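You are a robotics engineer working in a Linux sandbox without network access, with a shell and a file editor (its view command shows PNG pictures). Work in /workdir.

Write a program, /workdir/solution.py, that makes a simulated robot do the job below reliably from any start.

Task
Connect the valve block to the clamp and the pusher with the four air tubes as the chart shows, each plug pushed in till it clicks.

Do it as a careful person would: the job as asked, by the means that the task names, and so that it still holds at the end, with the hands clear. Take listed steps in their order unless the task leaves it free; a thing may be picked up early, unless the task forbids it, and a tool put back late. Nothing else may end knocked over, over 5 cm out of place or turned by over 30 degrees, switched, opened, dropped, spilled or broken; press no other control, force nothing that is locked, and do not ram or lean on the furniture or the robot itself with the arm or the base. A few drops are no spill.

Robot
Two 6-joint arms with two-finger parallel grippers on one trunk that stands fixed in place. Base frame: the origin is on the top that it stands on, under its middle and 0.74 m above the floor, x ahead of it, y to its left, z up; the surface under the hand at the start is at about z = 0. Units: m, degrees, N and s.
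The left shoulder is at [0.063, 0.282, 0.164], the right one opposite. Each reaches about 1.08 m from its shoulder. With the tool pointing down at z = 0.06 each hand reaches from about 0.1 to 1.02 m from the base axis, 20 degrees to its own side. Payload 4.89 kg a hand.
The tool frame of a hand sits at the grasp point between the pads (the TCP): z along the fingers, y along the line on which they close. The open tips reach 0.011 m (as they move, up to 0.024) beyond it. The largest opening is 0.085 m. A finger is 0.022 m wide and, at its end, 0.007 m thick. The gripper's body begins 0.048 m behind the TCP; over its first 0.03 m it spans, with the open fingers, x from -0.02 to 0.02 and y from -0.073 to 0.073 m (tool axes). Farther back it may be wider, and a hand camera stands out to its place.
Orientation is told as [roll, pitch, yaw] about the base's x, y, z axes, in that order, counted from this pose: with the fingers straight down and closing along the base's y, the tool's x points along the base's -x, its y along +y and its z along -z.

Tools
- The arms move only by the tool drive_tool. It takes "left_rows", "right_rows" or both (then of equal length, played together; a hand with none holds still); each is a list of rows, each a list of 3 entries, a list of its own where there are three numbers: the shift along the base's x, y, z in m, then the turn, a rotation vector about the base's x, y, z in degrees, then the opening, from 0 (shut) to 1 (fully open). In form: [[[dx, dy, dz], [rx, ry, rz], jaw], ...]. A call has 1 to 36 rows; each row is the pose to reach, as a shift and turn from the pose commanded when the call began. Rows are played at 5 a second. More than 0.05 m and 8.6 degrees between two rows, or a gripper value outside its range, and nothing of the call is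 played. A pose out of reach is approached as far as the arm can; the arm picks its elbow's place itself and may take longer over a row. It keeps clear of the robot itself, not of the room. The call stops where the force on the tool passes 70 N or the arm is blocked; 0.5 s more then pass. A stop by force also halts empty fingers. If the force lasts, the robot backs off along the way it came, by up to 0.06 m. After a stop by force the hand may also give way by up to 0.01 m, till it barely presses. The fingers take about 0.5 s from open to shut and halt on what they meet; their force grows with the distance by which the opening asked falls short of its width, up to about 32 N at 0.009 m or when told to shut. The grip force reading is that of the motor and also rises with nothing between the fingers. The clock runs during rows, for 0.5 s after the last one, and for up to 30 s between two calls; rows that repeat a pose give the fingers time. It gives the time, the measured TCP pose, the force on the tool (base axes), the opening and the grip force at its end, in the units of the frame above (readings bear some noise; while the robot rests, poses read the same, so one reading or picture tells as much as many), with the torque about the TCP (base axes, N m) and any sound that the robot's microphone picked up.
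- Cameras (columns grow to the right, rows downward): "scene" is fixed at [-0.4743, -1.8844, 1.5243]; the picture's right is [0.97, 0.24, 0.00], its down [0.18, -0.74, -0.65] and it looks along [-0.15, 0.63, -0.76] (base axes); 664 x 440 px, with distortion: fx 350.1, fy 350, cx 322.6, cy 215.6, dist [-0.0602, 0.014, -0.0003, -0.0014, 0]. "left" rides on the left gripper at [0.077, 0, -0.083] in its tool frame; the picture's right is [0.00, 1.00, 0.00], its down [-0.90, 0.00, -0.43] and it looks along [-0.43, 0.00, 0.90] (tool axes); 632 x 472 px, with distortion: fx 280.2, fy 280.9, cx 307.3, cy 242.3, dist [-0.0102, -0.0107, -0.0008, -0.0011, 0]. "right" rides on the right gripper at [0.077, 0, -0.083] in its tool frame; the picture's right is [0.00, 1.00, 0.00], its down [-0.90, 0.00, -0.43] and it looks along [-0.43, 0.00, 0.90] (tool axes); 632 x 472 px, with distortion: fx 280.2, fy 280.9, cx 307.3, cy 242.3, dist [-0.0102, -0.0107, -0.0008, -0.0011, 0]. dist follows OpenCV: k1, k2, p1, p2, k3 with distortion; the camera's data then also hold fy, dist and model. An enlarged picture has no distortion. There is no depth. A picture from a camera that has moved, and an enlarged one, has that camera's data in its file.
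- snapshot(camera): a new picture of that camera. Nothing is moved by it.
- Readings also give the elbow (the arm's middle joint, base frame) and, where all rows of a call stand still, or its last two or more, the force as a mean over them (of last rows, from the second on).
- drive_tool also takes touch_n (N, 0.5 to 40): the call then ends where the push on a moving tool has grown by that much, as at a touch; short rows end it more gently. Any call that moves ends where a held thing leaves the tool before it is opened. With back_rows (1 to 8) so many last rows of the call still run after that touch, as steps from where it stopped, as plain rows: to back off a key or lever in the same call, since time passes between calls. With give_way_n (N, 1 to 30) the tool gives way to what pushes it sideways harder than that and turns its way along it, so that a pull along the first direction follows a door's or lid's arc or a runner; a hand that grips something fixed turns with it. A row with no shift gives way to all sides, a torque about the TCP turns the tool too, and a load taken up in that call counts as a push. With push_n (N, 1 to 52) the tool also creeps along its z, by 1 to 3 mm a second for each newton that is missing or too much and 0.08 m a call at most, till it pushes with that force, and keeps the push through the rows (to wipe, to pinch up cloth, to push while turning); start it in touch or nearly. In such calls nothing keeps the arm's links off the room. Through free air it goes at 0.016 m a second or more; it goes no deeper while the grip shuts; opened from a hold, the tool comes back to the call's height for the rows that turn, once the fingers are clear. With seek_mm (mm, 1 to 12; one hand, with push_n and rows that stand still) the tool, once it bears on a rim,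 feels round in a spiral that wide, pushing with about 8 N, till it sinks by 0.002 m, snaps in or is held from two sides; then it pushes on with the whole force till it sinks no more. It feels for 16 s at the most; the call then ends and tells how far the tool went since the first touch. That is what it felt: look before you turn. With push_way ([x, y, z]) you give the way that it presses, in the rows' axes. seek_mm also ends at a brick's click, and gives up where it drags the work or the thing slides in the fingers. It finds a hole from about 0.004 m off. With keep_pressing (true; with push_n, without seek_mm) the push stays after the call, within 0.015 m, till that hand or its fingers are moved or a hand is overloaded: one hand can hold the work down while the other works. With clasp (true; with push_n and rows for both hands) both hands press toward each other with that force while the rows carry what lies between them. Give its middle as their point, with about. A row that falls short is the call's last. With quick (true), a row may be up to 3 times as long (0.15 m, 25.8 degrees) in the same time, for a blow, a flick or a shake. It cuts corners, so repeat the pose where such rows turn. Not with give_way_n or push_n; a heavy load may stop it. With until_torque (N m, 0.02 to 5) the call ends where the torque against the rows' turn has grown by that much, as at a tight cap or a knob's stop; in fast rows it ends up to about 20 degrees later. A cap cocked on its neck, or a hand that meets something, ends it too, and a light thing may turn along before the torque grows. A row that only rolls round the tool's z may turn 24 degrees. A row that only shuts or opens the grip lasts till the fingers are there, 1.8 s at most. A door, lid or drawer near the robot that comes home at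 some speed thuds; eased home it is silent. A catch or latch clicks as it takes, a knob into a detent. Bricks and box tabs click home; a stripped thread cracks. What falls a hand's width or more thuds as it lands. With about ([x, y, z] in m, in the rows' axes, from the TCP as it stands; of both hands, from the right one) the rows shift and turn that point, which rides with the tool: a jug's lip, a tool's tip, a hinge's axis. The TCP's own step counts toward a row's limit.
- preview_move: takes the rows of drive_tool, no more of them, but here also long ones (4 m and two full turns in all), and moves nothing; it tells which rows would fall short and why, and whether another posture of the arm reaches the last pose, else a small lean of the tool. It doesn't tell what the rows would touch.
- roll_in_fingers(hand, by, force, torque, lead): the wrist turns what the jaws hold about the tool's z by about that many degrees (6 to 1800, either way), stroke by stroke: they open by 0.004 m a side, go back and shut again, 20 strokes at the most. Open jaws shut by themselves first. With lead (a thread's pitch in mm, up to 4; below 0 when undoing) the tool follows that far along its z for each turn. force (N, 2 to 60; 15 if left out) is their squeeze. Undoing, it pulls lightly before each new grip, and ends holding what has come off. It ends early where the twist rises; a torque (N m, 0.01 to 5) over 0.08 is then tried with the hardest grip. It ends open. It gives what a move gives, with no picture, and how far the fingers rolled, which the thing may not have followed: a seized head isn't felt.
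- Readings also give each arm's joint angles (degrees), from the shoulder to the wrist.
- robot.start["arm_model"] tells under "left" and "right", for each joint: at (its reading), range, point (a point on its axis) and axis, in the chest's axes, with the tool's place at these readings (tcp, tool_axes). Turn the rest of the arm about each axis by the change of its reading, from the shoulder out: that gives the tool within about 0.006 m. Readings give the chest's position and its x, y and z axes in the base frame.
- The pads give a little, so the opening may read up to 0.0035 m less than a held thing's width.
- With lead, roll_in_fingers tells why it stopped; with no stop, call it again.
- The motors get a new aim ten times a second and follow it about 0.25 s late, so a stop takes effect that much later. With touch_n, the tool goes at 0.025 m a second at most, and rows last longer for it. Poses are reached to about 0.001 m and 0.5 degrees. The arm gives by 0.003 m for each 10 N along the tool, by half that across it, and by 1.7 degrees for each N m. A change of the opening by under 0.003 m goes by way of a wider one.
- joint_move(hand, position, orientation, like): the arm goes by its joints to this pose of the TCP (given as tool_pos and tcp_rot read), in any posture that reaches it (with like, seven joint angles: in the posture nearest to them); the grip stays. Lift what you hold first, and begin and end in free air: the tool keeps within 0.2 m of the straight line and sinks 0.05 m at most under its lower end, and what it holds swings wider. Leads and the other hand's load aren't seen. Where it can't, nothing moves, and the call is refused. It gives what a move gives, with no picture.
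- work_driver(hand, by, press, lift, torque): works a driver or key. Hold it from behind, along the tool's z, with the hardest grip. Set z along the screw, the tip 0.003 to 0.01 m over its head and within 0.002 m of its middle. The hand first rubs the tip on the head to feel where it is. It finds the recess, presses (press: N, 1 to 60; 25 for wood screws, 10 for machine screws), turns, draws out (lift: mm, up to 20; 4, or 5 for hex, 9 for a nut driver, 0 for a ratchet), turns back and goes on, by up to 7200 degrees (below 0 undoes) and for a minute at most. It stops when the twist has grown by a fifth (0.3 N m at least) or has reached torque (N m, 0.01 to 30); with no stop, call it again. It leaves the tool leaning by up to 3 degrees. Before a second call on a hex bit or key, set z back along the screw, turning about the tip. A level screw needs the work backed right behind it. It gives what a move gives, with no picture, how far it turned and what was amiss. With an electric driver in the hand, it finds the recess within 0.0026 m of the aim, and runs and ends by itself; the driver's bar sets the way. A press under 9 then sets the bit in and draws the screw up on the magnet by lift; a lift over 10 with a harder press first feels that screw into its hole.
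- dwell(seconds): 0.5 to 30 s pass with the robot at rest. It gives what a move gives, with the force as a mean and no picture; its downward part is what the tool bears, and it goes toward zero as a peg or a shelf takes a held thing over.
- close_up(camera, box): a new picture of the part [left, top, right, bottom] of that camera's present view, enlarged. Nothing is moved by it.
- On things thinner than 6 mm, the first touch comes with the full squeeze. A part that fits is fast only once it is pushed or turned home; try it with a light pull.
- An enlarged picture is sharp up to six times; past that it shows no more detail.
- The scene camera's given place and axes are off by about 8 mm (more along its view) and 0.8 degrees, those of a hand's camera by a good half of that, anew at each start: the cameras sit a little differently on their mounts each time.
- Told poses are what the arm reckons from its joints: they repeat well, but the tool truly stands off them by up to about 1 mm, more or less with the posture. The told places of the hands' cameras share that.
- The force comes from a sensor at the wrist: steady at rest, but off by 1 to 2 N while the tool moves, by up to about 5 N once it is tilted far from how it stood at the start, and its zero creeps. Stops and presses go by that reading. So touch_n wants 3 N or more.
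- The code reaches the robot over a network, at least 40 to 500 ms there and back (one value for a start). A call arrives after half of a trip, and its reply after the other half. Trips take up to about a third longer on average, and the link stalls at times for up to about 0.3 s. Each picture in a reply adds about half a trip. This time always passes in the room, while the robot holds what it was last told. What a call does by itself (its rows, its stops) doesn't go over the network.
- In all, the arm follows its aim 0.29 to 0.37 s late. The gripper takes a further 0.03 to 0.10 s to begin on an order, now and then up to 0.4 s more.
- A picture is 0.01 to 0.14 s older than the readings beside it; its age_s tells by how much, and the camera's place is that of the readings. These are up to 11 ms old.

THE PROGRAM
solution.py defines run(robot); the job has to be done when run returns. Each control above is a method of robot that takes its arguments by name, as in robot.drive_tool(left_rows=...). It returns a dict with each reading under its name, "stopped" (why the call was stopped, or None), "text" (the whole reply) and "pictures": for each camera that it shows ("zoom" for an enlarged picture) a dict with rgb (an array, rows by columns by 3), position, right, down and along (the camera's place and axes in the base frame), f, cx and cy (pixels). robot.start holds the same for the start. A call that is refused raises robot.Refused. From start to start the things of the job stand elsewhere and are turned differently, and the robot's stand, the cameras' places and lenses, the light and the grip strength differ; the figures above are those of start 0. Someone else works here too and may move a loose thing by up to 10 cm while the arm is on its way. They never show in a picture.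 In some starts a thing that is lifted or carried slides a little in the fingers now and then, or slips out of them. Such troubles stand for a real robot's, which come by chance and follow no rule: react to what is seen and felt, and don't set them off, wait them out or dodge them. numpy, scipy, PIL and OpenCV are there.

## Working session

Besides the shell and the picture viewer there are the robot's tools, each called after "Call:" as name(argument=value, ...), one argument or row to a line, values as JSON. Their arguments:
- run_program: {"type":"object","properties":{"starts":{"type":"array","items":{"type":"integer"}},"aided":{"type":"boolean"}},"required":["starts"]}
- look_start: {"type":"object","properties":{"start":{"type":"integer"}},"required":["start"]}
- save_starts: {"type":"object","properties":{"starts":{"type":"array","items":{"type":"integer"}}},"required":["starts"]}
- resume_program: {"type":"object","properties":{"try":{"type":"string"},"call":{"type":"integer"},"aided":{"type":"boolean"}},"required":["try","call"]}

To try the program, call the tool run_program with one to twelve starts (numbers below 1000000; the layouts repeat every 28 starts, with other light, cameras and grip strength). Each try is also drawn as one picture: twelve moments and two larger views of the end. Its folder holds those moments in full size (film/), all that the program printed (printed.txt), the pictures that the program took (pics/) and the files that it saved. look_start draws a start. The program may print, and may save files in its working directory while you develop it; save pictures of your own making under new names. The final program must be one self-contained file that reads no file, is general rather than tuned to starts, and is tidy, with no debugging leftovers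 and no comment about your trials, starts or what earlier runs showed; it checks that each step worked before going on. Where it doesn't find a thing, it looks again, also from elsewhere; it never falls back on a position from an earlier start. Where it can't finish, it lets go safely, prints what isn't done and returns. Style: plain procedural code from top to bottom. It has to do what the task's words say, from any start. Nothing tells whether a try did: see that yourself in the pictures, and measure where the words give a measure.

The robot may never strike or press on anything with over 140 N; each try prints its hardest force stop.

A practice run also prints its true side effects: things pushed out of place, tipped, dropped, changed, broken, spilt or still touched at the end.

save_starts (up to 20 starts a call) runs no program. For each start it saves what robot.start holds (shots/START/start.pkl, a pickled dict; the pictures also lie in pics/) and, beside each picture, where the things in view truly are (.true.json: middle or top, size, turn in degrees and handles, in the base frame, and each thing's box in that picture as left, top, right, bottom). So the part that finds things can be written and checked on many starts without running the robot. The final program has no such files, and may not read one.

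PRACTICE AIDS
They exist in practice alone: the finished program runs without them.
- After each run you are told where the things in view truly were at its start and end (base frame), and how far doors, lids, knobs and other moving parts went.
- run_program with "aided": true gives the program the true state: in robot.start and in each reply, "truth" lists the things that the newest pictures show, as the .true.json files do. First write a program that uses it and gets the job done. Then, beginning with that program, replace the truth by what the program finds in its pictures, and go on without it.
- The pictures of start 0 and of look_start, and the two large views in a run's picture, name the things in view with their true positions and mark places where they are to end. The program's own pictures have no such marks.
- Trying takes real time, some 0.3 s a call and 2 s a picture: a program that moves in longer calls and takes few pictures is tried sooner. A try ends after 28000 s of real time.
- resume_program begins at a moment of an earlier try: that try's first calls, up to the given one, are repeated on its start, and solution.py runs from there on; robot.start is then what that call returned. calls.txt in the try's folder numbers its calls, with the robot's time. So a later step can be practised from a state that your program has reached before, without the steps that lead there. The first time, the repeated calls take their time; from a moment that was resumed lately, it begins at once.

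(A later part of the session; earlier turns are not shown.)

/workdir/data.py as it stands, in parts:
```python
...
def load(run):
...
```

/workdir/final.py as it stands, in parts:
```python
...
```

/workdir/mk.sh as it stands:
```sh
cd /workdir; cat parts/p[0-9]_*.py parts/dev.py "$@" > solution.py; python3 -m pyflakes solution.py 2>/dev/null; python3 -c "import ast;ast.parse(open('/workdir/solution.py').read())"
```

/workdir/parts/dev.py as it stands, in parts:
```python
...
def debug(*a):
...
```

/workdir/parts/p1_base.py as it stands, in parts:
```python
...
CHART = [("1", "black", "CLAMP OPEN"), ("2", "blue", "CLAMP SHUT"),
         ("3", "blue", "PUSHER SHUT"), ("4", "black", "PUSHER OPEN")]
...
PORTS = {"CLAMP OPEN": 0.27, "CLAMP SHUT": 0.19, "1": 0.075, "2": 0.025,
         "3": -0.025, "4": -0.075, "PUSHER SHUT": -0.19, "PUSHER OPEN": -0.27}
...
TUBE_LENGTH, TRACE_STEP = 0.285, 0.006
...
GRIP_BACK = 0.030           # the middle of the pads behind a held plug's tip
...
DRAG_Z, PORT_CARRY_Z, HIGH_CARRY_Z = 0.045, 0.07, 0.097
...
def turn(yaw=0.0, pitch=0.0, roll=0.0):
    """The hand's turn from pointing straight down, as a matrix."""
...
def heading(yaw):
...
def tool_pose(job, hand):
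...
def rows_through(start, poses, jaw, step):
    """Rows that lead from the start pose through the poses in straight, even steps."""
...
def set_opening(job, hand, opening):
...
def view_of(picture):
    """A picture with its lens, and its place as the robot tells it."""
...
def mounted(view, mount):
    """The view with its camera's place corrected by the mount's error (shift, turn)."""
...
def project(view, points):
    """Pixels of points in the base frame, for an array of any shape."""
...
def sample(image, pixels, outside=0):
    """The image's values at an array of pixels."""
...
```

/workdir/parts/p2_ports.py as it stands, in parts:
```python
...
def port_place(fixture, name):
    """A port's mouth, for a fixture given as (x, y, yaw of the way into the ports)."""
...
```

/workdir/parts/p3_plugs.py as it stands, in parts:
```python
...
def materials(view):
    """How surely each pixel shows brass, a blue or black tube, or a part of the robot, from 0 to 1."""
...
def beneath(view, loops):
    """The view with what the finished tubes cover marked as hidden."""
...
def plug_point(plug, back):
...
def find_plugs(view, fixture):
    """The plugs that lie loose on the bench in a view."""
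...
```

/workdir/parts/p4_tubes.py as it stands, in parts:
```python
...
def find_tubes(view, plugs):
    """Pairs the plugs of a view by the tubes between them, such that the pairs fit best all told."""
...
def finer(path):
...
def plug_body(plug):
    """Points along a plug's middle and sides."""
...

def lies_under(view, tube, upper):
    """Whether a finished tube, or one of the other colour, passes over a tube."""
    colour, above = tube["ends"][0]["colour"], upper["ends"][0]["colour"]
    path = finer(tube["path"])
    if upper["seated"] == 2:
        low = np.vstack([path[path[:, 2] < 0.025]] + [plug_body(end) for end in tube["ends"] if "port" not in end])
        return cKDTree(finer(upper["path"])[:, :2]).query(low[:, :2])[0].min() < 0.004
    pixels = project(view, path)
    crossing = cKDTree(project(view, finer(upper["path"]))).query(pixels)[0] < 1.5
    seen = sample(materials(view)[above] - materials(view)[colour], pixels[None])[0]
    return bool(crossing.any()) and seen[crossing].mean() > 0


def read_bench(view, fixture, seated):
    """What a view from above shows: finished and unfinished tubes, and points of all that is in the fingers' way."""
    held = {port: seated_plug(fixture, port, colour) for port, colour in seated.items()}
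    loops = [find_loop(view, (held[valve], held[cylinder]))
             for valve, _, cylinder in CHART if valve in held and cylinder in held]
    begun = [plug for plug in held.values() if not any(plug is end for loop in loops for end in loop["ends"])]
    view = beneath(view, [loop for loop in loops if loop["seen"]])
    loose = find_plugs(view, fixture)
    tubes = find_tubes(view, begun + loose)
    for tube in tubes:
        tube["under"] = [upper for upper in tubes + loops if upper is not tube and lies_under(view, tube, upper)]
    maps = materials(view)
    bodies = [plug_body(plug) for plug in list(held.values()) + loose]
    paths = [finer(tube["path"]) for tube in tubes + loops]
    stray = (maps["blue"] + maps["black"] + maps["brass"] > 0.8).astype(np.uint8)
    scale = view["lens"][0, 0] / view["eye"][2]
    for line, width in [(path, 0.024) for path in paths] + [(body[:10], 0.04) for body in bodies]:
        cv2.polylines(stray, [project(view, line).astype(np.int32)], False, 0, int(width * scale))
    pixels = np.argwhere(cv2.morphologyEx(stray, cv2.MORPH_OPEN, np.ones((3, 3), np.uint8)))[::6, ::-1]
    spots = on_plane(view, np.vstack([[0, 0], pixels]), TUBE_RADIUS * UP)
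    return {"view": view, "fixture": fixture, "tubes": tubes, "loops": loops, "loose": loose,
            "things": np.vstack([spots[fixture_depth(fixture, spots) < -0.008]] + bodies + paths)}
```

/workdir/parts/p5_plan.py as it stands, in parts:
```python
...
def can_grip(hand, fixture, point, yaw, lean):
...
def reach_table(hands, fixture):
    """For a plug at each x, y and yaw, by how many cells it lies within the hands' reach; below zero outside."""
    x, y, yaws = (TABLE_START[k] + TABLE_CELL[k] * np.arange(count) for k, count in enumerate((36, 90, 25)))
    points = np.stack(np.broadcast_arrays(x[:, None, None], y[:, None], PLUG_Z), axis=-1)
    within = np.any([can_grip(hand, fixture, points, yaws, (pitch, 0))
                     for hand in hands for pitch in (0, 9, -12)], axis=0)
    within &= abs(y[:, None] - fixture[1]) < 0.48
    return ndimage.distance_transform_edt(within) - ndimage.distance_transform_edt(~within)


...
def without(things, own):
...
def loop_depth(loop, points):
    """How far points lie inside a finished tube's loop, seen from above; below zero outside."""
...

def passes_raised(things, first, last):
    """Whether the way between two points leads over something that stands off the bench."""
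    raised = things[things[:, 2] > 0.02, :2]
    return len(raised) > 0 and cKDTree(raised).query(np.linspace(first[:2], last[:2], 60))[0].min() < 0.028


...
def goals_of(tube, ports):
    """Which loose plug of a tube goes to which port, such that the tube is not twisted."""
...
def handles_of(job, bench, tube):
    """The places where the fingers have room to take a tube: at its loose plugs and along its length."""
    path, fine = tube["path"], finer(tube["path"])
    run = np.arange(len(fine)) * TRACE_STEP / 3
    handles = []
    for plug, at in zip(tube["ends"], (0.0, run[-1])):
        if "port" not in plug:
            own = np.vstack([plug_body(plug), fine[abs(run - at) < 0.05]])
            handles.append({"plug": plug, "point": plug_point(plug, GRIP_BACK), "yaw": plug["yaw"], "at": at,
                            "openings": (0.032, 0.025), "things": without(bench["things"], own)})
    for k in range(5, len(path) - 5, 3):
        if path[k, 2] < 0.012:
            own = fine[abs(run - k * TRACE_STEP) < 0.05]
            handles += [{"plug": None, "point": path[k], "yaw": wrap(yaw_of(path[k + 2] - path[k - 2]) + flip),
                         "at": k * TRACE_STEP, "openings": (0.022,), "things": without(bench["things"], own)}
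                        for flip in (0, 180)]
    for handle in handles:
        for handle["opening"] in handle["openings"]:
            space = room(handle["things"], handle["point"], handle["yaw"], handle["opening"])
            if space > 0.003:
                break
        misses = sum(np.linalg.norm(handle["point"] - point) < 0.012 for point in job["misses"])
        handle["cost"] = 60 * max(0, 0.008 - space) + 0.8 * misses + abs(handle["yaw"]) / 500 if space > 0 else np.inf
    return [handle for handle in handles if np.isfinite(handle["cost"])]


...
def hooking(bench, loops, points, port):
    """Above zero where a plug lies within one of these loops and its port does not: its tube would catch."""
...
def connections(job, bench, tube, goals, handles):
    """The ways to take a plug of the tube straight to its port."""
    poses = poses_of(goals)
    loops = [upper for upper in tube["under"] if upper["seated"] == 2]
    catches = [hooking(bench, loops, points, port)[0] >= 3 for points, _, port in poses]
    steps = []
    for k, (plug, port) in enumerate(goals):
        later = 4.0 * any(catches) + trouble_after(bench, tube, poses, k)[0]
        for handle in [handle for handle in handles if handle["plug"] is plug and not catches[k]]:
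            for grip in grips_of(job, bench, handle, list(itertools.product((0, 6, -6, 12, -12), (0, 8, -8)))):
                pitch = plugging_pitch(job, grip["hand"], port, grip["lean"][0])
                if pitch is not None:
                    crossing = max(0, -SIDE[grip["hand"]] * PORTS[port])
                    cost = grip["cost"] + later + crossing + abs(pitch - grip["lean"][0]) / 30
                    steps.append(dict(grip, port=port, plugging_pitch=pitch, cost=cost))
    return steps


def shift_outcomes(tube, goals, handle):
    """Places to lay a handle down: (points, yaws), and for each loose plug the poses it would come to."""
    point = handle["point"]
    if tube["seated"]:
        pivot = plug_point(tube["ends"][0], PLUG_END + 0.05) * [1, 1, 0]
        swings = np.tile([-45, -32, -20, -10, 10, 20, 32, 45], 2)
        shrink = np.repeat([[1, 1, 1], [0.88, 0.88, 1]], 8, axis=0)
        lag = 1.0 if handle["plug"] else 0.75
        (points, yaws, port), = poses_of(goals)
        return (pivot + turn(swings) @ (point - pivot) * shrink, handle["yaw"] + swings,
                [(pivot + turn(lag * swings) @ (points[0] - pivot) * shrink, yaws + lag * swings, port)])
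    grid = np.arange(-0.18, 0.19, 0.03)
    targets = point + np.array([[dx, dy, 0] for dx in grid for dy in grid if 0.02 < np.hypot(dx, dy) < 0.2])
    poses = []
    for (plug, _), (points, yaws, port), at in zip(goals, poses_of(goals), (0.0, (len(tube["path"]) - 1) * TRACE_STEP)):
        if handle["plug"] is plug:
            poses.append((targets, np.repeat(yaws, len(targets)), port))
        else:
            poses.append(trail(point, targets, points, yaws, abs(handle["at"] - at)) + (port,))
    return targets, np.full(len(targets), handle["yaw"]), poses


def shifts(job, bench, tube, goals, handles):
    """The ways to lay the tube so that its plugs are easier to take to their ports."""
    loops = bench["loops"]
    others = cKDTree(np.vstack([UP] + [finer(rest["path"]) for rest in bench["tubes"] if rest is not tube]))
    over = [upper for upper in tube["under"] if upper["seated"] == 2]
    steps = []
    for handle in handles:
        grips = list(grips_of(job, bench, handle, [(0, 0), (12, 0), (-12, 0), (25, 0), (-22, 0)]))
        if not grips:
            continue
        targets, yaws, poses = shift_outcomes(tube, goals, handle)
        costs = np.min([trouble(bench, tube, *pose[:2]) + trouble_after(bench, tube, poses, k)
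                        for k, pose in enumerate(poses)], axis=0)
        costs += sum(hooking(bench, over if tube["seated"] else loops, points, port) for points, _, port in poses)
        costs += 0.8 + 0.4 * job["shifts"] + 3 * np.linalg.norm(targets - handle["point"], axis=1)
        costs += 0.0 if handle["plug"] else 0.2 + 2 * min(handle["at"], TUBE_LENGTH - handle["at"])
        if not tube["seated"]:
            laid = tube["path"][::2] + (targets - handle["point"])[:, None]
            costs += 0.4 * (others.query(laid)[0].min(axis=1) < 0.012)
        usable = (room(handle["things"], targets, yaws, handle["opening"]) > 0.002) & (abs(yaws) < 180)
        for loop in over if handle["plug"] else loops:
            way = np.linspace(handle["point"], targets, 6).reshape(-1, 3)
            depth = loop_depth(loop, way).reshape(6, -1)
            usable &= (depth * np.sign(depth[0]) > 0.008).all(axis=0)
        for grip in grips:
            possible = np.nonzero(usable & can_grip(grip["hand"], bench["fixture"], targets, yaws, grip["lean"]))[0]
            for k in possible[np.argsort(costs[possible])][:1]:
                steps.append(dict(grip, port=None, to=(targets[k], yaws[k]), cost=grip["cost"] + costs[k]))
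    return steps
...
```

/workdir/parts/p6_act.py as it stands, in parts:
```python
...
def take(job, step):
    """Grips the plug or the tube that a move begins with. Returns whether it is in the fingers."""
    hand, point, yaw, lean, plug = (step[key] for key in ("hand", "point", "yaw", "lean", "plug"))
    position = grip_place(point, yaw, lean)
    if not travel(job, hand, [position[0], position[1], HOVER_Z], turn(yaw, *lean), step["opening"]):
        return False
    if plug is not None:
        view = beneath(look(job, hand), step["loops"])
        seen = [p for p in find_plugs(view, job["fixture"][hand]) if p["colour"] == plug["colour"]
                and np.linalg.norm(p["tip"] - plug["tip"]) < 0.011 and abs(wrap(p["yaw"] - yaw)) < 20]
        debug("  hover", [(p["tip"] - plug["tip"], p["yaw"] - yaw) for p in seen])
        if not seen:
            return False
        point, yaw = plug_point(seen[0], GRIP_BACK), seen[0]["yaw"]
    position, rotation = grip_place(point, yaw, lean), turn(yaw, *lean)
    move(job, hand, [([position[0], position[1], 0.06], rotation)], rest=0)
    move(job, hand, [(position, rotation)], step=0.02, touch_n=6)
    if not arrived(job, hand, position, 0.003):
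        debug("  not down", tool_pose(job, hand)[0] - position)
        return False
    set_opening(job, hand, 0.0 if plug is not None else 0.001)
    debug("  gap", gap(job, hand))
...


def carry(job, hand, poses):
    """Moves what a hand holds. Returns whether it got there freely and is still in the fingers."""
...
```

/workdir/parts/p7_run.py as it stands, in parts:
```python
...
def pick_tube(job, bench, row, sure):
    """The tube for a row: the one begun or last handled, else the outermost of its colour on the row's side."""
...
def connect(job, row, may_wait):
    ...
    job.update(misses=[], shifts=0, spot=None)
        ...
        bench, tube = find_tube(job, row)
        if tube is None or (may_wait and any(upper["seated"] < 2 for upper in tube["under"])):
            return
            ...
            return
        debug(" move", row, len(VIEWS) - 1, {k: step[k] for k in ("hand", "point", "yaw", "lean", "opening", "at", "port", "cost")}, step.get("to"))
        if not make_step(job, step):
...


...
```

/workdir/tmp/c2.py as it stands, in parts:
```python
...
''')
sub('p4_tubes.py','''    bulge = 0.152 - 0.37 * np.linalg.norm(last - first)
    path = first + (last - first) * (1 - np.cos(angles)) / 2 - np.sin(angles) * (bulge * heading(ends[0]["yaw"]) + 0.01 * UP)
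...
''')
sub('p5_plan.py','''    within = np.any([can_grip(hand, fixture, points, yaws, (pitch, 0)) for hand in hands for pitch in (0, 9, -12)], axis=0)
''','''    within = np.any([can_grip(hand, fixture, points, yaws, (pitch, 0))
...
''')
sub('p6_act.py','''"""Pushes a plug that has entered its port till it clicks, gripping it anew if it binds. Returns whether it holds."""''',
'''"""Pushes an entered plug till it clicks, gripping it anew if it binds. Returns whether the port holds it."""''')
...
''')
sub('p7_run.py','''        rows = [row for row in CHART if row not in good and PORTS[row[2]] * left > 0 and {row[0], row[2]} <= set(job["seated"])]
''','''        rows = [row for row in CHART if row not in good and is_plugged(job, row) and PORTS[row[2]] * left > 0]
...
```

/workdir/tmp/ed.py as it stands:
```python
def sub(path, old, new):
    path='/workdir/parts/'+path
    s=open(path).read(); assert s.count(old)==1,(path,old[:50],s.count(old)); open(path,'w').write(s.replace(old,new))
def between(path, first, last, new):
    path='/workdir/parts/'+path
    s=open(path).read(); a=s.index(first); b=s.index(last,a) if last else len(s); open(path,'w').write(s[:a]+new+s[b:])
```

View /workdir/tmp/m.png

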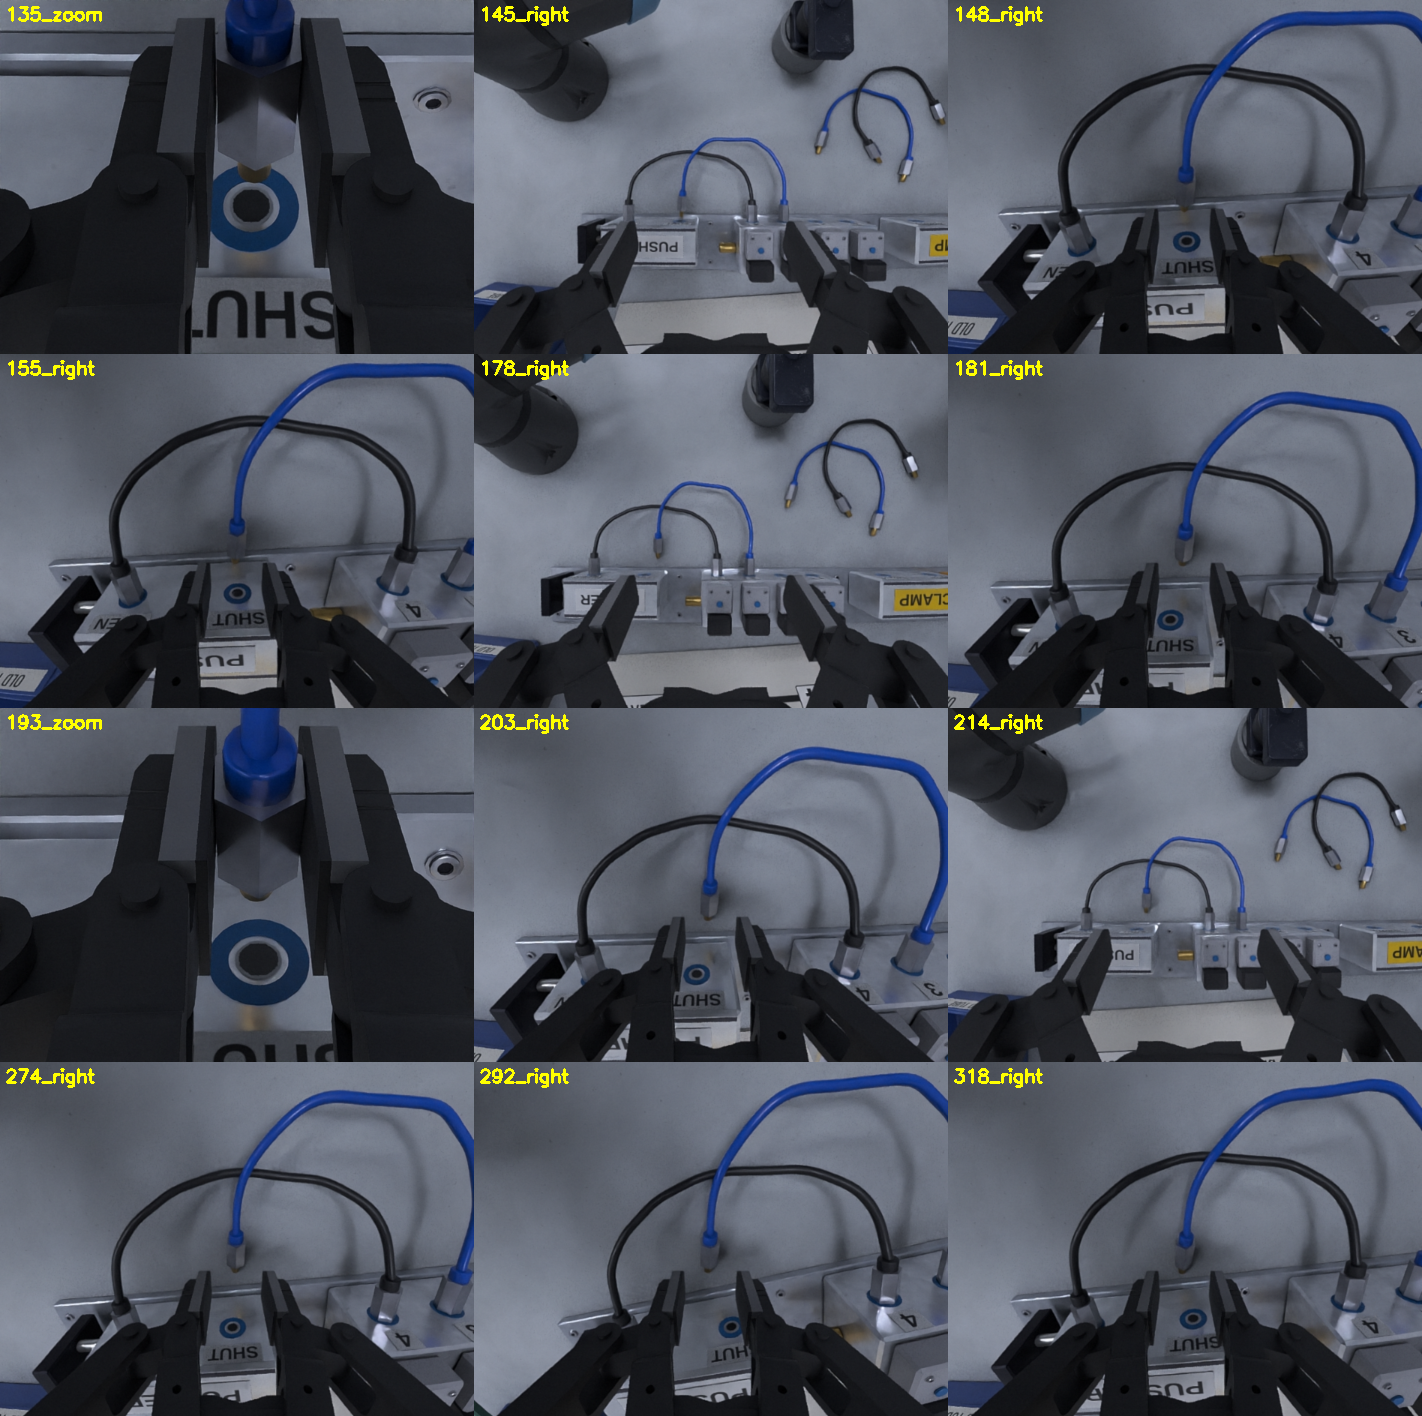

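```bash
cd /workdir && sed -n '100,121p' runs/020_start291/calls.txt | tr '\n' ';'; echo; grep -B4 -A6 'carried False' runs/021_start319/log.txt runs/021_start291/log.txt -h | cut -c1-230; cat parts/t_one.py | head -30
```

```text
100 175.5 s drive_tool;101 175.9 s snapshot;102 177.4 s preview_move;103 181.1 s drive_tool;104 181.5 s snapshot;105 183.1 s drive_tool;106 185.7 s drive_tool;107 187.3 s drive_tool;108 191.4 s drive_tool;109 191.8 s close_up;110 194.8 s drive_tool;111 196.4 s drive_tool;112 197.9 s drive_tool;113 199.5 s drive_tool;114 202.8 s drive_tool;115 204.4 s drive_tool;116 206.1 s drive_tool;117 208.4 s drive_tool;118 208.8 s snapshot;119 210.3 s preview_move;120 212.7 s drive_tool;121 213.2 s snapshot;
 move (3, blue, PUSHER SHUT) 23 {hand:right, point:[0.1423 -0.2283 0.0075], yaw:-62.14, lean:(-6, -8), opening:0.032, at:0.294, port:PUSHER SHUT, cost:0.6743} None
  hover (([-0 0.0002 0], 0.4613))
  gap 0.0156
   stop stopped in row 3 (right hand): the held thing left the tool; the commanded pose is now the [-0.1163 -0.0151 -0.0151]
  carried False 0 [0.8 0.2 1.1]
 move (3, blue, PUSHER SHUT) 25 {hand:right, point:[0.137 -0.2325 0.0075], yaw:-66.82, lean:(-6, -8), opening:0.032, at:0.3, port:PUSHER SHUT, cost:1.484} None
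  hover (([0 0.0003 0], -0.005089))
  gap 0.0156
  carried True 0.0151 [0.8 -1.3 0]
  tip [-0.002 -0.2673 -0.3997] [29.84 0.4364 -24.93] ([31.6 -0.3 -26.3], -0)
  in True 0.004703 [-2.8 -1.1 1.3]
--
 move (1, black, CLAMP OPEN) 29 {hand:right, point:[0.1825 0.1286 0.0075], yaw:32.27, lean:(6, 0), opening:0.032, at:0.282, port:1, cost:2.986} None
  hover (([-0.0004 -0.0001 0], 0.07366))
  gap 0.0168
   stop stopped in row 8 (right hand): the held thing left the tool; the commanded pose is now the [-0.0291 0.018 0.0015]
  carried False 0 [1.6 -0.9 -0.2]
 move (1, black, CLAMP OPEN) 31 {hand:right, point:[0.1846 0.1244 0.0075], yaw:31.35, lean:(6, 0), opening:0.032, at:0.282, port:1, cost:3.778} None
  hover (([-0.0003 0.0005 0], -0.03337))
  gap 0.0168
  carried True 0.0168 [0.6 0 -0.7]
  tip [0.0053 1.252 -0.3277] [29.84 -0 -15.68] ([30.7 0 -16.2], 1)
  in True 0.004296 [-4.2 -1.8 1.2]
--
 move (3, blue, PUSHER SHUT) 20 {hand:right, point:[0.2318 -0.0112 0.0075], yaw:-31.14, lean:(0, 0), opening:0.032, at:0.288, port:3, cost:0.135} None
  hover (([0.0001 0.0005 0], -0.3501))
  gap 0.0168
   stop stopped in row 8 (right hand): the held thing left the tool; the commanded pose is now the [-0.0174 0.0099 0.0019]
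  carried False 0 [0 -0.4 0.4]
 move (3, blue, PUSHER SHUT) 22 {hand:right, point:[0.1118 -0.1569 0.0075], yaw:-51.56, lean:(0, 0), opening:0.032, at:0, port:PUSHER SHUT, cost:0.312} None
  hover (([0.0008 -0.0002 0], 0.705))
  gap 0.0168
  carried True 0.0168 [-0.4 -0.1 0.3]
  tip [0.0009 0.6627 0.1524] [30 0 -17.7] ([31.1 0 -17.4], -0)
  in True 0.005304 [-3.9 -1.7 1.3]


def top_view(job, hand, y):
    fx = job["fixture"][hand]
    travel(job, hand, [fx[0] - 0.03, y, 0.27], turn(0, 24), FULL_GAP)
    return look(job, hand)


def run(robot):
    job = new_job(robot)
    park(job, "left"); park(job, "right")
    fixture = search_fixture(job, "right")
    hand = "left"
    debug(calibrate(job, hand, fixture))
    fx = job["fixture"][hand]
    plugs = find_plugs(top_view(job, hand, 0.15), fx)
    debug(plugs)
    blue = sorted([p for p in plugs if p["colour"] == "blue" and p["tip"][1] > -0.03], key=lambda p: p["tip"][1])
    for plug, port in zip(blue, ("2", "CLAMP SHUT")):
        plug = min(find_plugs(top_view(job, hand, 0.15), fx), key=lambda p: np.linalg.norm(p["tip"] - plug["tip"]))
        g = plug_point(plug, 0.03)
        travel(job, hand, [g[0], g[1], 0.075], turn(plug["yaw"]), 0.036)
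        plug = min(find_plugs(look(job, hand), fx), key=lambda p: np.linalg.norm(p["tip"] - plug["tip"]))
        debug("hover", plug, [(q["tip"], q["yaw"]) for q in true_plugs_(VIEWS[-1]["truth"]) if np.linalg.norm(q["tip"] - plug["tip"]) < 0.02])
        g = plug_point(plug, 0.03); R = turn(plug["yaw"])
        r = move(job, hand, [([g[0], g[1], 0.05], R), ([g[0], g[1], 0.0252], R)], step=0.02, touch_n=6)
        debug(r["stopped"], tool_pose(job, hand)[0], force(job, hand))
        set_opening(job, hand, 0)
        debug("gap", gap(job, hand))
        look(job, hand, [227, 250, 387, 410])
```

```bash
cd /workdir && cp -r parts tmp/parts_020 && cat > tmp/c3.py <<'E'
from ed import *
between('p4_tubes.py','def lies_under(','def read_bench(','''def shows_over(view, upper, tube):
    """Where two tubes cross in a view: up to 1 if the upper one hides the other, down to -1 if it is hidden."""
    maps, pixels = materials(view), project(view, finer(tube["path"]))
    crossing = cKDTree(project(view, finer(upper["path"]))).query(pixels)[0] < 1.5
    seen = sample(maps[upper["ends"][0]["colour"]] - maps[tube["ends"][0]["colour"]], pixels[None])[0]
    return seen[crossing].mean() if crossing.any() else 0.0


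def passes_below(tube, loop):
    """Whether the part of a tube that is taken to lie on the bench crosses a finished loop."""
    path = finer(tube["path"])
    low = np.vstack([path[path[:, 2] < 0.025]] + [plug_body(end) for end in tube["ends"] if "port" not in end])
    return cKDTree(finer(loop["path"])[:, :2]).query(low[:, :2])[0].min() < 0.004


def note_crossings(view, tube, tubes, loops):
    """Notes what passes over a tube, and the finished loops that it rests on."""
    tube["covered"] = any(shows_over(view, upper, tube) > 0 for upper in tubes if upper is not tube)
    tube["under"], tube["over"] = [], []
    for loop in loops:
        if loop["seen"] and shows_over(view, loop, tube) < -0.4:
            tube["over"].append(loop)
        elif passes_below(tube, loop):
            tube["under"].append(loop)


''')
sub('p4_tubes.py','''    view = beneath(view, [loop for loop in loops if loop["seen"]])
    loose = find_plugs(view, fixture)
    tubes = find_tubes(view, begun + loose)
    for tube in tubes:
        tube["under"] = [upper for upper in tubes + loops if upper is not tube and lies_under(view, tube, upper)]
    maps = materials(view)
''','''    lower = beneath(view, [loop for loop in loops if loop["seen"]])
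    loose = find_plugs(lower, fixture)
    tubes = find_tubes(lower, begun + loose)
    for tube in tubes:
        note_crossings(view, tube, tubes, loops)
    maps = materials(lower)
''')
sub('p4_tubes.py','''return {"view": view, "fixture"''','''return {"view": lower, "fixture"''')
sub('p7_run.py','''(may_wait and any(upper["seated"] < 2 for upper in tube["under"]))''','''(may_wait and tube["covered"])''')
# planner
sub('p5_plan.py','''def passes_raised(''','''def within(loops, points, margin):
    """Whether points lie inside any of the loops, or no farther from one than the margin."""
    return sum(loop_depth(loop, points) > -margin for loop in loops) > 0


def passes_raised(''')
sub('p5_plan.py','''    within = np.any([can_grip(hand, fixture, points, yaws, (pitch, 0))
                     for hand in hands for pitch in (0, 9, -12)], axis=0)
    within &= abs(y[:, None] - fixture[1]) < 0.48
    return ndimage.distance_transform_edt(within) - ndimage.distance_transform_edt(~within)''',
'''    reached = np.any([can_grip(hand, fixture, points, yaws, (pitch, 0))
                      for hand in hands for pitch in (0, 9, -12)], axis=0)
    reached &= abs(y[:, None] - fixture[1]) < 0.48
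    return ndimage.distance_transform_edt(reached) - ndimage.distance_transform_edt(~reached)''')
sub('p5_plan.py','''            handles.append({"plug": plug, "point": plug_point(plug, GRIP_BACK), "yaw": plug["yaw"], "at": at,
                            "openings": (0.032, 0.025), "things": without(bench["things"], own)})
''','''            point = plug_point(plug, GRIP_BACK)
            # A plug whose tube is draped over a finished loop lies nose down.
            handles.append({"plug": plug, "point": point, "yaw": plug["yaw"], "at": at, "openings": (0.032, 0.025),
                            "things": without(bench["things"], own), "draped": bool(within(tube["over"], point, 0))})
''')
sub('p5_plan.py','''    loops = [upper for upper in tube["under"] if upper["seated"] == 2]
    catches = [hooking(bench, loops, points, port)[0] >= 3 for points, _, port in poses]''',
'''    catches = [hooking(bench, tube["under"], points, port)[0] >= 3 for points, _, port in poses]''')
sub('p5_plan.py','''                    cost = grip["cost"] + later + crossing + abs(pitch - grip["lean"][0]) / 30
''','''                    cost = grip["cost"] + later + crossing + abs(pitch - grip["lean"][0]) / 30 + 4 * handle["draped"]
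''')
sub('p5_plan.py','''    loops = bench["loops"]
    others =''','''    loops, above = bench["loops"], tube["under"]
    beside = [loop for loop in loops if not any(loop is upper for upper in above)]
    others =''')
sub('p5_plan.py','''    over = [upper for upper in tube["under"] if upper["seated"] == 2]
''','')
sub('p5_plan.py','''        costs += sum(hooking(bench, over if tube["seated"] else loops, points, port) for points, _, port in poses)
''','''        for points, _, port in poses:
            costs += hooking(bench, above if tube["seated"] else loops, points, port) + 4 * within(beside, points, 0.01)
''')
sub('p5_plan.py','''for loop in over if handle["plug"] else loops:''','''for loop in above if handle["plug"] else loops:''')
sub('p6_act.py','''    if plug is not None:
        view = beneath''','''    if plug is not None and not step["draped"]:
        view = beneath''')
sub('p7_run.py','''"at", "port", "cost")}''','''"at", "port", "cost", "draped") if k in step}''')
E
PYTHONPATH=tmp python3 tmp/c3.py && python3 final.py && sh mk.sh && cat tmp/e8.py build.py data.py
```

```text
1206 lines
import sys,time; sys.path.insert(0,'.')
from data import *; from build import lib,draw
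g=lib(); globals().update(g)
np.set_printoptions(precision=3,suppress=True)
def plan(job,v,row):
    job['seated']=v['seated']
    t0=time.time(); b=dict(read_bench(v,job['fixture'][v['hand']],v['seated']),reach=job['reach']); t1=time.time()
    t=pick_tube(job,b,row,True)
    if t is None: print(v['n'],'none'); return
    goals,hs=goals_of(t,(row[0],row[2])),handles_of(job,b,t)
    c=connections(job,b,t,goals,hs); t2=time.time(); sh=shifts(job,b,t,goals,hs)
    print(v['n'],row,[plug_point(e,.03)[:2] for e in t['ends']],'under',[(u['ends'][0]['colour'],u['seated']) for u in t['under']],'t %.1f %.1f %.1f'%(t1-t0,t2-t1,time.time()-t2))
    for m in sorted(c,key=lambda m:m['cost'])[:1]+sorted(sh,key=lambda m:m['cost'])[:1]:
        print('    ',m['hand'],m['point'],round(m['yaw']),m['lean'],'at %.3f'%m['at'],m['port'] or (m['to'][0],round(m['to'][1])),round(m['cost'],2))
for a in sys.argv[1:]:
    run,ns=a.split(':'); d=load('runs/'+run); job=dict(d['job'],hand='right',misses=[],shifts=0,spot=None)
    t0=time.time(); job['reach']=reach_table(job['fixture'],job['fixture']['right']); print(run,'table %.1f s'%(time.time()-t0))
    for x in ns.split(','):
        n,r=map(int,x.split('/')); plan(job,d['views'][n],CHART[r])
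import glob
def lib(*names):
    src=''.join(open(f).read() for f in sorted(glob.glob('/workdir/parts/p[0-9]_*.py')))
    g={'debug':lambda *a:None}
    exec(compile(src,'lib','exec'),g)
    return g
def draw(g,v,b):
    import cv2,numpy as np
    im=v['rgb'][:,:,::-1].copy()
    for t in b['tubes']+b['loops']:
        cv2.polylines(im,[g['project'](v,t['path']).astype(np.int32)],False,(0,0,255) if t.get('under') else (0,255,0),1)
        p=g['project'](v,t['path'][len(t['path'])//2]).astype(int)
        cv2.putText(im,f"{t.get('cost',9):.2f} {len(t['path'])*6}",(int(p[0])-30,int(p[1])-6),0,0.45,(255,255,255),1)
    for p in b['loose']:
        a,c=g['project'](v,np.array([p['tip'],g['plug_point'](p,0.047)])).astype(int)
        cv2.line(im,tuple(map(int,a)),tuple(map(int,c)),(0,255,255),1)
    return im
import pickle,glob,cv2,numpy as np,os
def load(run):
    d=pickle.load(open(f'{run}/dump.pkl','rb'))
    for v in d['views']: v['rgb']=cv2.imdecode(v['rgb'],1)
    return d
def true_plugs(truth):
    out=[]
    for t in truth or []:
        if 'plug' in t['name']:
            a=np.radians(t['yaw']+90); ti=np.radians(t['tilt']); d=np.array([np.cos(a)*np.sin(ti),np.sin(a)*np.sin(ti),-np.cos(ti)])
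            out.append(dict(colour=t['name'].split()[0],tip=np.array(t['centre'])+0.0235*d+[0,0,0.0004],yaw=(t['yaw']+270)%360-180,way=d,box=t.get('box')))
    return out
```

```bash
cd /workdir && sed -i 's/def within(loops/def in_loops(loops/; s/bool(within(/bool(in_loops(/; s/4 \* within(beside/4 * in_loops(beside/' parts/p5_plan.py && python3 final.py && cat > tmp/e9.py <<'E'
import sys,time,json,glob; sys.path.insert(0,'.')
from data import *; from build import lib,draw
g=lib(); globals().update(g)
np.set_printoptions(precision=3,suppress=True)
d=load('runs/021_start291'); job=dict(d['job'],hand='right',misses=[],shifts=0,spot=None)
job['seated']={"4":"black","PUSHER OPEN":"black","3":"blue"}
for n in ['145_right','165_right','178_right','200_right','214_right','270_left','303_right','315_right']:
    j=json.load(open(f'runs/020_start291/pics/{n}.json')); j['rgb']=cv2.imread(f'runs/020_start291/pics/{n}.png')[:,:,::-1]
    hand=n.split('_')[1]; v=mounted(view_of(j),job['mount'][hand])
    b=dict(read_bench(v,job['fixture'][hand],job['seated']),reach=job['reach']); row=CHART[2]
    t=pick_tube(job,b,row,True)
    goals,hs=goals_of(t,(row[0],row[2])),handles_of(job,b,t)
    print(n,len(t['under']),len(t['over']),[round(float(shows_over(v,l,t)),2) for l in b['loops']],[(h['point'],h.get('draped')) for h in hs if h['plug']],len(hs))
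    for m in sorted(connections(job,b,t,goals,hs),key=lambda m:m['cost'])[:1]+sorted(shifts(job,b,t,goals,hs),key=lambda m:m['cost'])[:2]:
        print('    ',m['hand'],m['point'],round(m['yaw']),m['lean'],'at %.3f'%m['at'],m['port'] or (m['to'][0],round(m['to'][1])),round(m['cost'],2))
E
python3 tmp/e9.py
cat > tmp/e10.py <<'E'
import sys,time,json,glob; sys.path.insert(0,'.')
from data import *; from build import lib,draw
g=lib(); globals().update(g)
np.set_printoptions(precision=3,suppress=True)
n=0;vals=[]
for run in sorted(glob.glob(sys.argv[1])):
    d=load(run); job=d['job']
    for v in d['views']:
        if v['by']!='survey' or len(v['seated']) in (0,1,8): continue
        b=read_bench(v,job['fixture'][v['hand']],v['seated']); n+=1
        for t in b['tubes']:
            for l in b['loops']:
                s=shows_over(v,l,t)
                dr=[bool(in_loops([l],plug_point(e,GRIP_BACK),0)) for e in t['ends'] if 'port' not in e]
                if s!=0: vals.append(s)
                if s<0 and (any(dr) or passes_below(t,l)): print(run,v['n'],t['seated'],round(float(s),2),dr,passes_below(t,l),l['seen'])
print(n,np.histogram(vals,np.arange(-1,1.1,0.2))[0])
E
(python3 tmp/e10.py 'runs/018_*' & python3 tmp/e10.py 'runs/019_*'; wait); python3 tmp/e10.py 'runs/021_*'
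```

```text
890 122             costs += hooking(bench, above if tube["seated"] else loops, points, port) + 4 * in_loops(beside, points, 0.01)
1206 lines
145_right 0 1 [-1.0] [(array([ 0.275, -0.209,  0.007]), True)] 9
     right [ 0.275 -0.209  0.007] -4 (-6, 0) at 0.312 PUSHER SHUT 4.16
     right [ 0.167 -0.111  0.008] 86 (12, 0) at 0.156 (array([ 0.145, -0.053,  0.008]), 41) 3.27
     right [ 0.166 -0.129  0.003] 89 (12, 0) at 0.174 (array([ 0.133, -0.064,  0.003]), 44) 3.51
165_right 0 1 [-1.0] [(array([ 0.275, -0.209,  0.007]), True)] 7
     right [ 0.275 -0.209  0.007] -4 (-6, 0) at 0.312 PUSHER SHUT 4.16
     right [ 0.167 -0.111  0.008] 85 (12, 0) at 0.156 (array([ 0.145, -0.054,  0.008]), 40) 3.29
     right [ 0.166 -0.129  0.003] 89 (12, 0) at 0.174 (array([ 0.134, -0.064,  0.003]), 44) 3.55
178_right 0 1 [-1.0] [(array([ 0.255, -0.198,  0.007]), True)] 11
     right [ 0.255 -0.198  0.007] -2 (0, 0) at 0.312 PUSHER SHUT 4.0
     right [ 0.154 -0.102  0.008] 78 (12, 0) at 0.156 (array([ 0.143, -0.04 ,  0.008]), 33) 2.79
     right [ 0.151 -0.119  0.003] 82 (12, 0) at 0.174 (array([ 0.13 , -0.049,  0.003]), 37) 2.79
200_right 0 1 [-1.0] [(array([ 0.255, -0.198,  0.007]), True)] 11
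     right [ 0.255 -0.198  0.007] -2 (0, 0) at 0.312 PUSHER SHUT 4.0
     right [ 0.156 -0.098  0.008] 78 (12, 0) at 0.156 (array([ 0.146, -0.038,  0.008]), 33) 2.8
     right [ 0.153 -0.115  0.003] 82 (12, 0) at 0.174 (array([ 0.134, -0.047,  0.003]), 37) 2.8
214_right 0 1 [-1.0] [(array([ 0.256, -0.201,  0.007]), True)] 11
     right [ 0.256 -0.201  0.007] -2 (0, 0) at 0.312 PUSHER SHUT 4.0
     right [ 0.153 -0.119  0.003] 82 (12, 0) at 0.174 (array([ 0.132, -0.05 ,  0.003]), 37) 2.8
     right [ 0.156 -0.102  0.008] 81 (12, 0) at 0.156 (array([ 0.144, -0.041,  0.008]), 36) 2.8
270_left 0 1 [-1.0] [(array([ 0.255, -0.204,  0.007]), True)] 11
     right [ 0.255 -0.204  0.007] -6 (0, 0) at 0.312 PUSHER SHUT 4.01
     right [ 0.157 -0.099  0.008] 78 (12, 0) at 0.156 (array([ 0.148, -0.04 ,  0.008]), 33) 2.8
     right [ 0.154 -0.115  0.003] 82 (12, 0) at 0.174 (array([ 0.136, -0.049,  0.003]), 37) 2.8
303_right 0 1 [-1.0] [(array([ 0.25 , -0.209,  0.007]), True)] 11
     right [ 0.25  -0.209  0.007] -6 (0, 0) at 0.312 PUSHER SHUT 4.01
     right [ 0.155 -0.105  0.008] 78 (12, 0) at 0.156 (array([ 0.141, -0.042,  0.008]), 33) 2.72
     right [ 0.152 -0.123  0.003] 82 (12, 0) at 0.174 (array([ 0.129, -0.052,  0.003]), 37) 2.73
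315_right 0 1 [-1.0] [(array([ 0.264, -0.211,  0.007]), True)] 9
     right [ 0.264 -0.211  0.007] -7 (0, 0) at 0.306 PUSHER SHUT 4.01
     right [ 0.161 -0.109  0.008] 86 (12, 0) at 0.156 (array([ 0.142, -0.049,  0.008]), 41) 3.05
     right [ 0.16  -0.127  0.003] 89 (12, 0) at 0.174 (array([ 0.131, -0.059,  0.003]), 44) 3.05
runs/018_start0 30 1 -0.96 [False] True True
runs/018_start13 36 1 -0.92 [False] True True
runs/018_start14 31 1 -1.0 [False] True True
runs/018_start5 35 1 -0.9 [False] True True
runs/018_start6 35 1 -0.7 [False] True True
runs/018_start8 29 1 -0.52 [False] True True
runs/018_start9 35 1 -1.0 [False] True True
93 [18  1  1  0  0  0  1  2  2  2]
runs/019_start18 34 1 -0.99 [False] True True
runs/019_start19 35 1 -0.89 [False] True True
runs/019_start22 39 1 -0.91 [False] True True
runs/019_start22 45 1 -0.95 [False] True True
runs/019_start27 36 1 -1.0 [False] True True
108 [15  0  1  0  0  3  0  4  6  8]
48 [1 0 0 0 0 0 1 1 7 9]
```

```bash
cd /workdir && cat > tmp/c4.py <<'E'
from ed import *
sub('p5_plan.py','''        swings = np.tile([-45, -32, -20, -10, 10, 20, 32, 45], 2)
        shrink = np.repeat([[1, 1, 1], [0.88, 0.88, 1]], 8, axis=0)
''','''        swings = np.outer([1, -1, 1, -1], [45, 55, 65, 75] if handle["draped"] else [10, 20, 32, 45]).ravel()
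        shrink = np.repeat([[1, 1, 1], [0.88, 0.88, 1]], 8, axis=0)
''')
sub('p5_plan.py','''                         "at": k * TRACE_STEP, "openings": (0.022,), "things": without(bench["things"], own)}
                        for flip in (0, 180)]''','''                         "at": k * TRACE_STEP, "openings": (0.022,), "things": without(bench["things"], own),
                         "draped": False} for flip in (0, 180)]''')
sub('p5_plan.py','''            costs += hooking(bench, above if tube["seated"] else loops, points, port) + 4 * in_loops(beside, points, 0.01)
''','''            costs += hooking(bench, above if tube["seated"] else loops, points, port)
            costs += 4 * in_loops(beside, points, 0.01)
''')
sub('p5_plan.py','''        costs += 0.0 if handle["plug"] else 0.2 + 2 * min(handle["at"], TUBE_LENGTH - handle["at"])
''','''        if handle["plug"] is None:
            costs += 0.2 + 2 * min(handle["at"], TUBE_LENGTH - handle["at"]) + 2 * any(h["draped"] for h in handles)
''')
sub('p7_run.py',''' "draped") if k in step}''',''' "draped")}''')
E
PYTHONPATH=tmp python3 tmp/c4.py && python3 final.py && python3 tmp/e9.py
```

```text
1208 lines
145_right 0 1 [-1.0] [(array([ 0.275, -0.209,  0.007]), True)] 9
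     right [ 0.275 -0.209  0.007] -4 (-6, 0) at 0.312 PUSHER SHUT 4.16
     right [ 0.167 -0.111  0.008] 86 (12, 0) at 0.156 (array([ 0.145, -0.053,  0.008]), 41) 5.27
     right [ 0.166 -0.129  0.003] 89 (12, 0) at 0.174 (array([ 0.133, -0.064,  0.003]), 44) 5.51
165_right 0 1 [-1.0] [(array([ 0.275, -0.209,  0.007]), True)] 7
     right [ 0.275 -0.209  0.007] -4 (-6, 0) at 0.312 PUSHER SHUT 4.16
     right [ 0.167 -0.111  0.008] 85 (12, 0) at 0.156 (array([ 0.145, -0.054,  0.008]), 40) 5.29
     right [ 0.166 -0.129  0.003] 89 (12, 0) at 0.174 (array([ 0.134, -0.064,  0.003]), 44) 5.55
178_right 0 1 [-1.0] [(array([ 0.255, -0.198,  0.007]), True)] 11
     right [ 0.255 -0.198  0.007] -2 (0, 0) at 0.312 PUSHER SHUT 4.0
     right [ 0.255 -0.198  0.007] -2 (0, 0) at 0.312 (array([ 0.11 , -0.13 ,  0.007]), -67) 1.29
     right [ 0.154 -0.102  0.008] 78 (12, 0) at 0.156 (array([ 0.143, -0.04 ,  0.008]), 33) 4.79
200_right 0 1 [-1.0] [(array([ 0.255, -0.198,  0.007]), True)] 11
     right [ 0.255 -0.198  0.007] -2 (0, 0) at 0.312 PUSHER SHUT 4.0
     right [ 0.255 -0.198  0.007] -2 (0, 0) at 0.312 (array([ 0.11 , -0.13 ,  0.007]), -67) 1.3
     right [ 0.156 -0.098  0.008] 78 (12, 0) at 0.156 (array([ 0.146, -0.038,  0.008]), 33) 4.8
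214_right 0 1 [-1.0] [(array([ 0.256, -0.201,  0.007]), True)] 11
     right [ 0.256 -0.201  0.007] -2 (0, 0) at 0.312 PUSHER SHUT 4.0
     right [ 0.256 -0.201  0.007] -2 (0, 0) at 0.312 (array([ 0.108, -0.132,  0.007]), -67) 1.33
     right [ 0.153 -0.119  0.003] 82 (12, 0) at 0.174 (array([ 0.132, -0.05 ,  0.003]), 37) 4.8
270_left 0 1 [-1.0] [(array([ 0.255, -0.204,  0.007]), True)] 11
     right [ 0.255 -0.204  0.007] -6 (0, 0) at 0.312 PUSHER SHUT 4.01
     right [ 0.255 -0.204  0.007] -6 (0, 0) at 0.312 (array([ 0.107, -0.134,  0.007]), -71) 1.36
     right [ 0.157 -0.099  0.008] 78 (12, 0) at 0.156 (array([ 0.148, -0.04 ,  0.008]), 33) 4.8
303_right 0 1 [-1.0] [(array([ 0.25 , -0.209,  0.007]), True)] 11
     right [ 0.25  -0.209  0.007] -6 (0, 0) at 0.312 PUSHER SHUT 4.01
     right [ 0.25  -0.209  0.007] -6 (0, 0) at 0.312 (array([ 0.116, -0.15 ,  0.007]), -61) 1.25
     right [ 0.155 -0.105  0.008] 78 (12, 0) at 0.156 (array([ 0.141, -0.042,  0.008]), 33) 4.72
315_right 0 1 [-1.0] [(array([ 0.264, -0.211,  0.007]), True)] 9
     right [ 0.264 -0.211  0.007] -7 (0, 0) at 0.306 PUSHER SHUT 4.01
     right [ 0.264 -0.211  0.007] -7 (0, 0) at 0.306 (array([ 0.121, -0.161,  0.007]), -62) 1.28
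     right [ 0.161 -0.109  0.008] 86 (12, 0) at 0.156 (array([ 0.142, -0.049,  0.008]), 41) 5.05
```

```bash
cd /workdir && cat > tmp/c5.py <<'E'
from ed import *
sub('p5_plan.py','''[(0, 0), (12, 0), (-12, 0), (25, 0), (-22, 0)]))''','''[(pitch, 0) for pitch in (0, -6, 12, -12, 25, -22)]))''')
E
PYTHONPATH=tmp python3 tmp/c5.py && python3 final.py && python3 tmp/e9.py | head -8
```

```text
1208 lines
145_right 0 1 [-1.0] [(array([ 0.275, -0.209,  0.007]), True)] 9
     right [ 0.275 -0.209  0.007] -4 (-6, 0) at 0.312 PUSHER SHUT 4.16
     right [ 0.275 -0.209  0.007] -4 (-6, 0) at 0.312 (array([ 0.128, -0.168,  0.007]), -59) 1.44
     right [ 0.167 -0.111  0.008] 86 (12, 0) at 0.156 (array([ 0.145, -0.053,  0.008]), 41) 5.27
165_right 0 1 [-1.0] [(array([ 0.275, -0.209,  0.007]), True)] 7
     right [ 0.275 -0.209  0.007] -4 (-6, 0) at 0.312 PUSHER SHUT 4.16
     right [ 0.275 -0.209  0.007] -4 (-6, 0) at 0.312 (array([ 0.128, -0.168,  0.007]), -59) 1.44
     right [ 0.167 -0.111  0.008] 85 (12, 0) at 0.156 (array([ 0.145, -0.054,  0.008]), 40) 5.29
```

```bash
cd /workdir && cat > parts/t_drop.py <<'E'


_plug_in = plug_in
DROPPED = set()
def plug_in(job, step):
    port, hand = step["port"], step["hand"]
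    rng = np.random.default_rng(int(abs(job["mount"][hand][0]) * 1e8) + list(PORTS).index(port))
    if port in DROPPED or not ("SHUT" in port or rng.random() < 0.4):
        return _plug_in(job, step)
    DROPPED.add(port)
    fixture = job["fixture"][hand]
    mouth, way = port_place(fixture, port), heading(fixture[2])
    rotation = turn(fixture[2], step["plugging_pitch"])
    here, facing = job["aim"][hand]
    ready = mouth - rotation @ job["held"]["tip"] - 0.012 * way
    above = ready - 0.012 * way
    height = HIGH_CARRY_Z if passes_raised(step["things"], here, above) else PORT_CARRY_Z
    poses = [(np.array([here[0], here[1], height]), facing), (np.array([above[0], above[1], height]), rotation), (ready + 0.009 * way, rotation)]
    rows = rows_through(job["aim"][hand], poses, 0, 0.01)
    k = len(rows) - 1 if rng.random() < 0.4 else int(rng.uniform(0.45, 1) * len(rows))
    carry(job, hand, [r[:2] for r in rows[2:k:3]] + [rows[k][:2]])
    debug("  TESTDROP", port, k, len(rows), tool_pose(job, hand)[0])
    set_opening(job, hand, 0.03)
    set_opening(job, hand, 0.0)
    return False
E
sh mk.sh parts/t_drop.py
```

```text
(no output)
```

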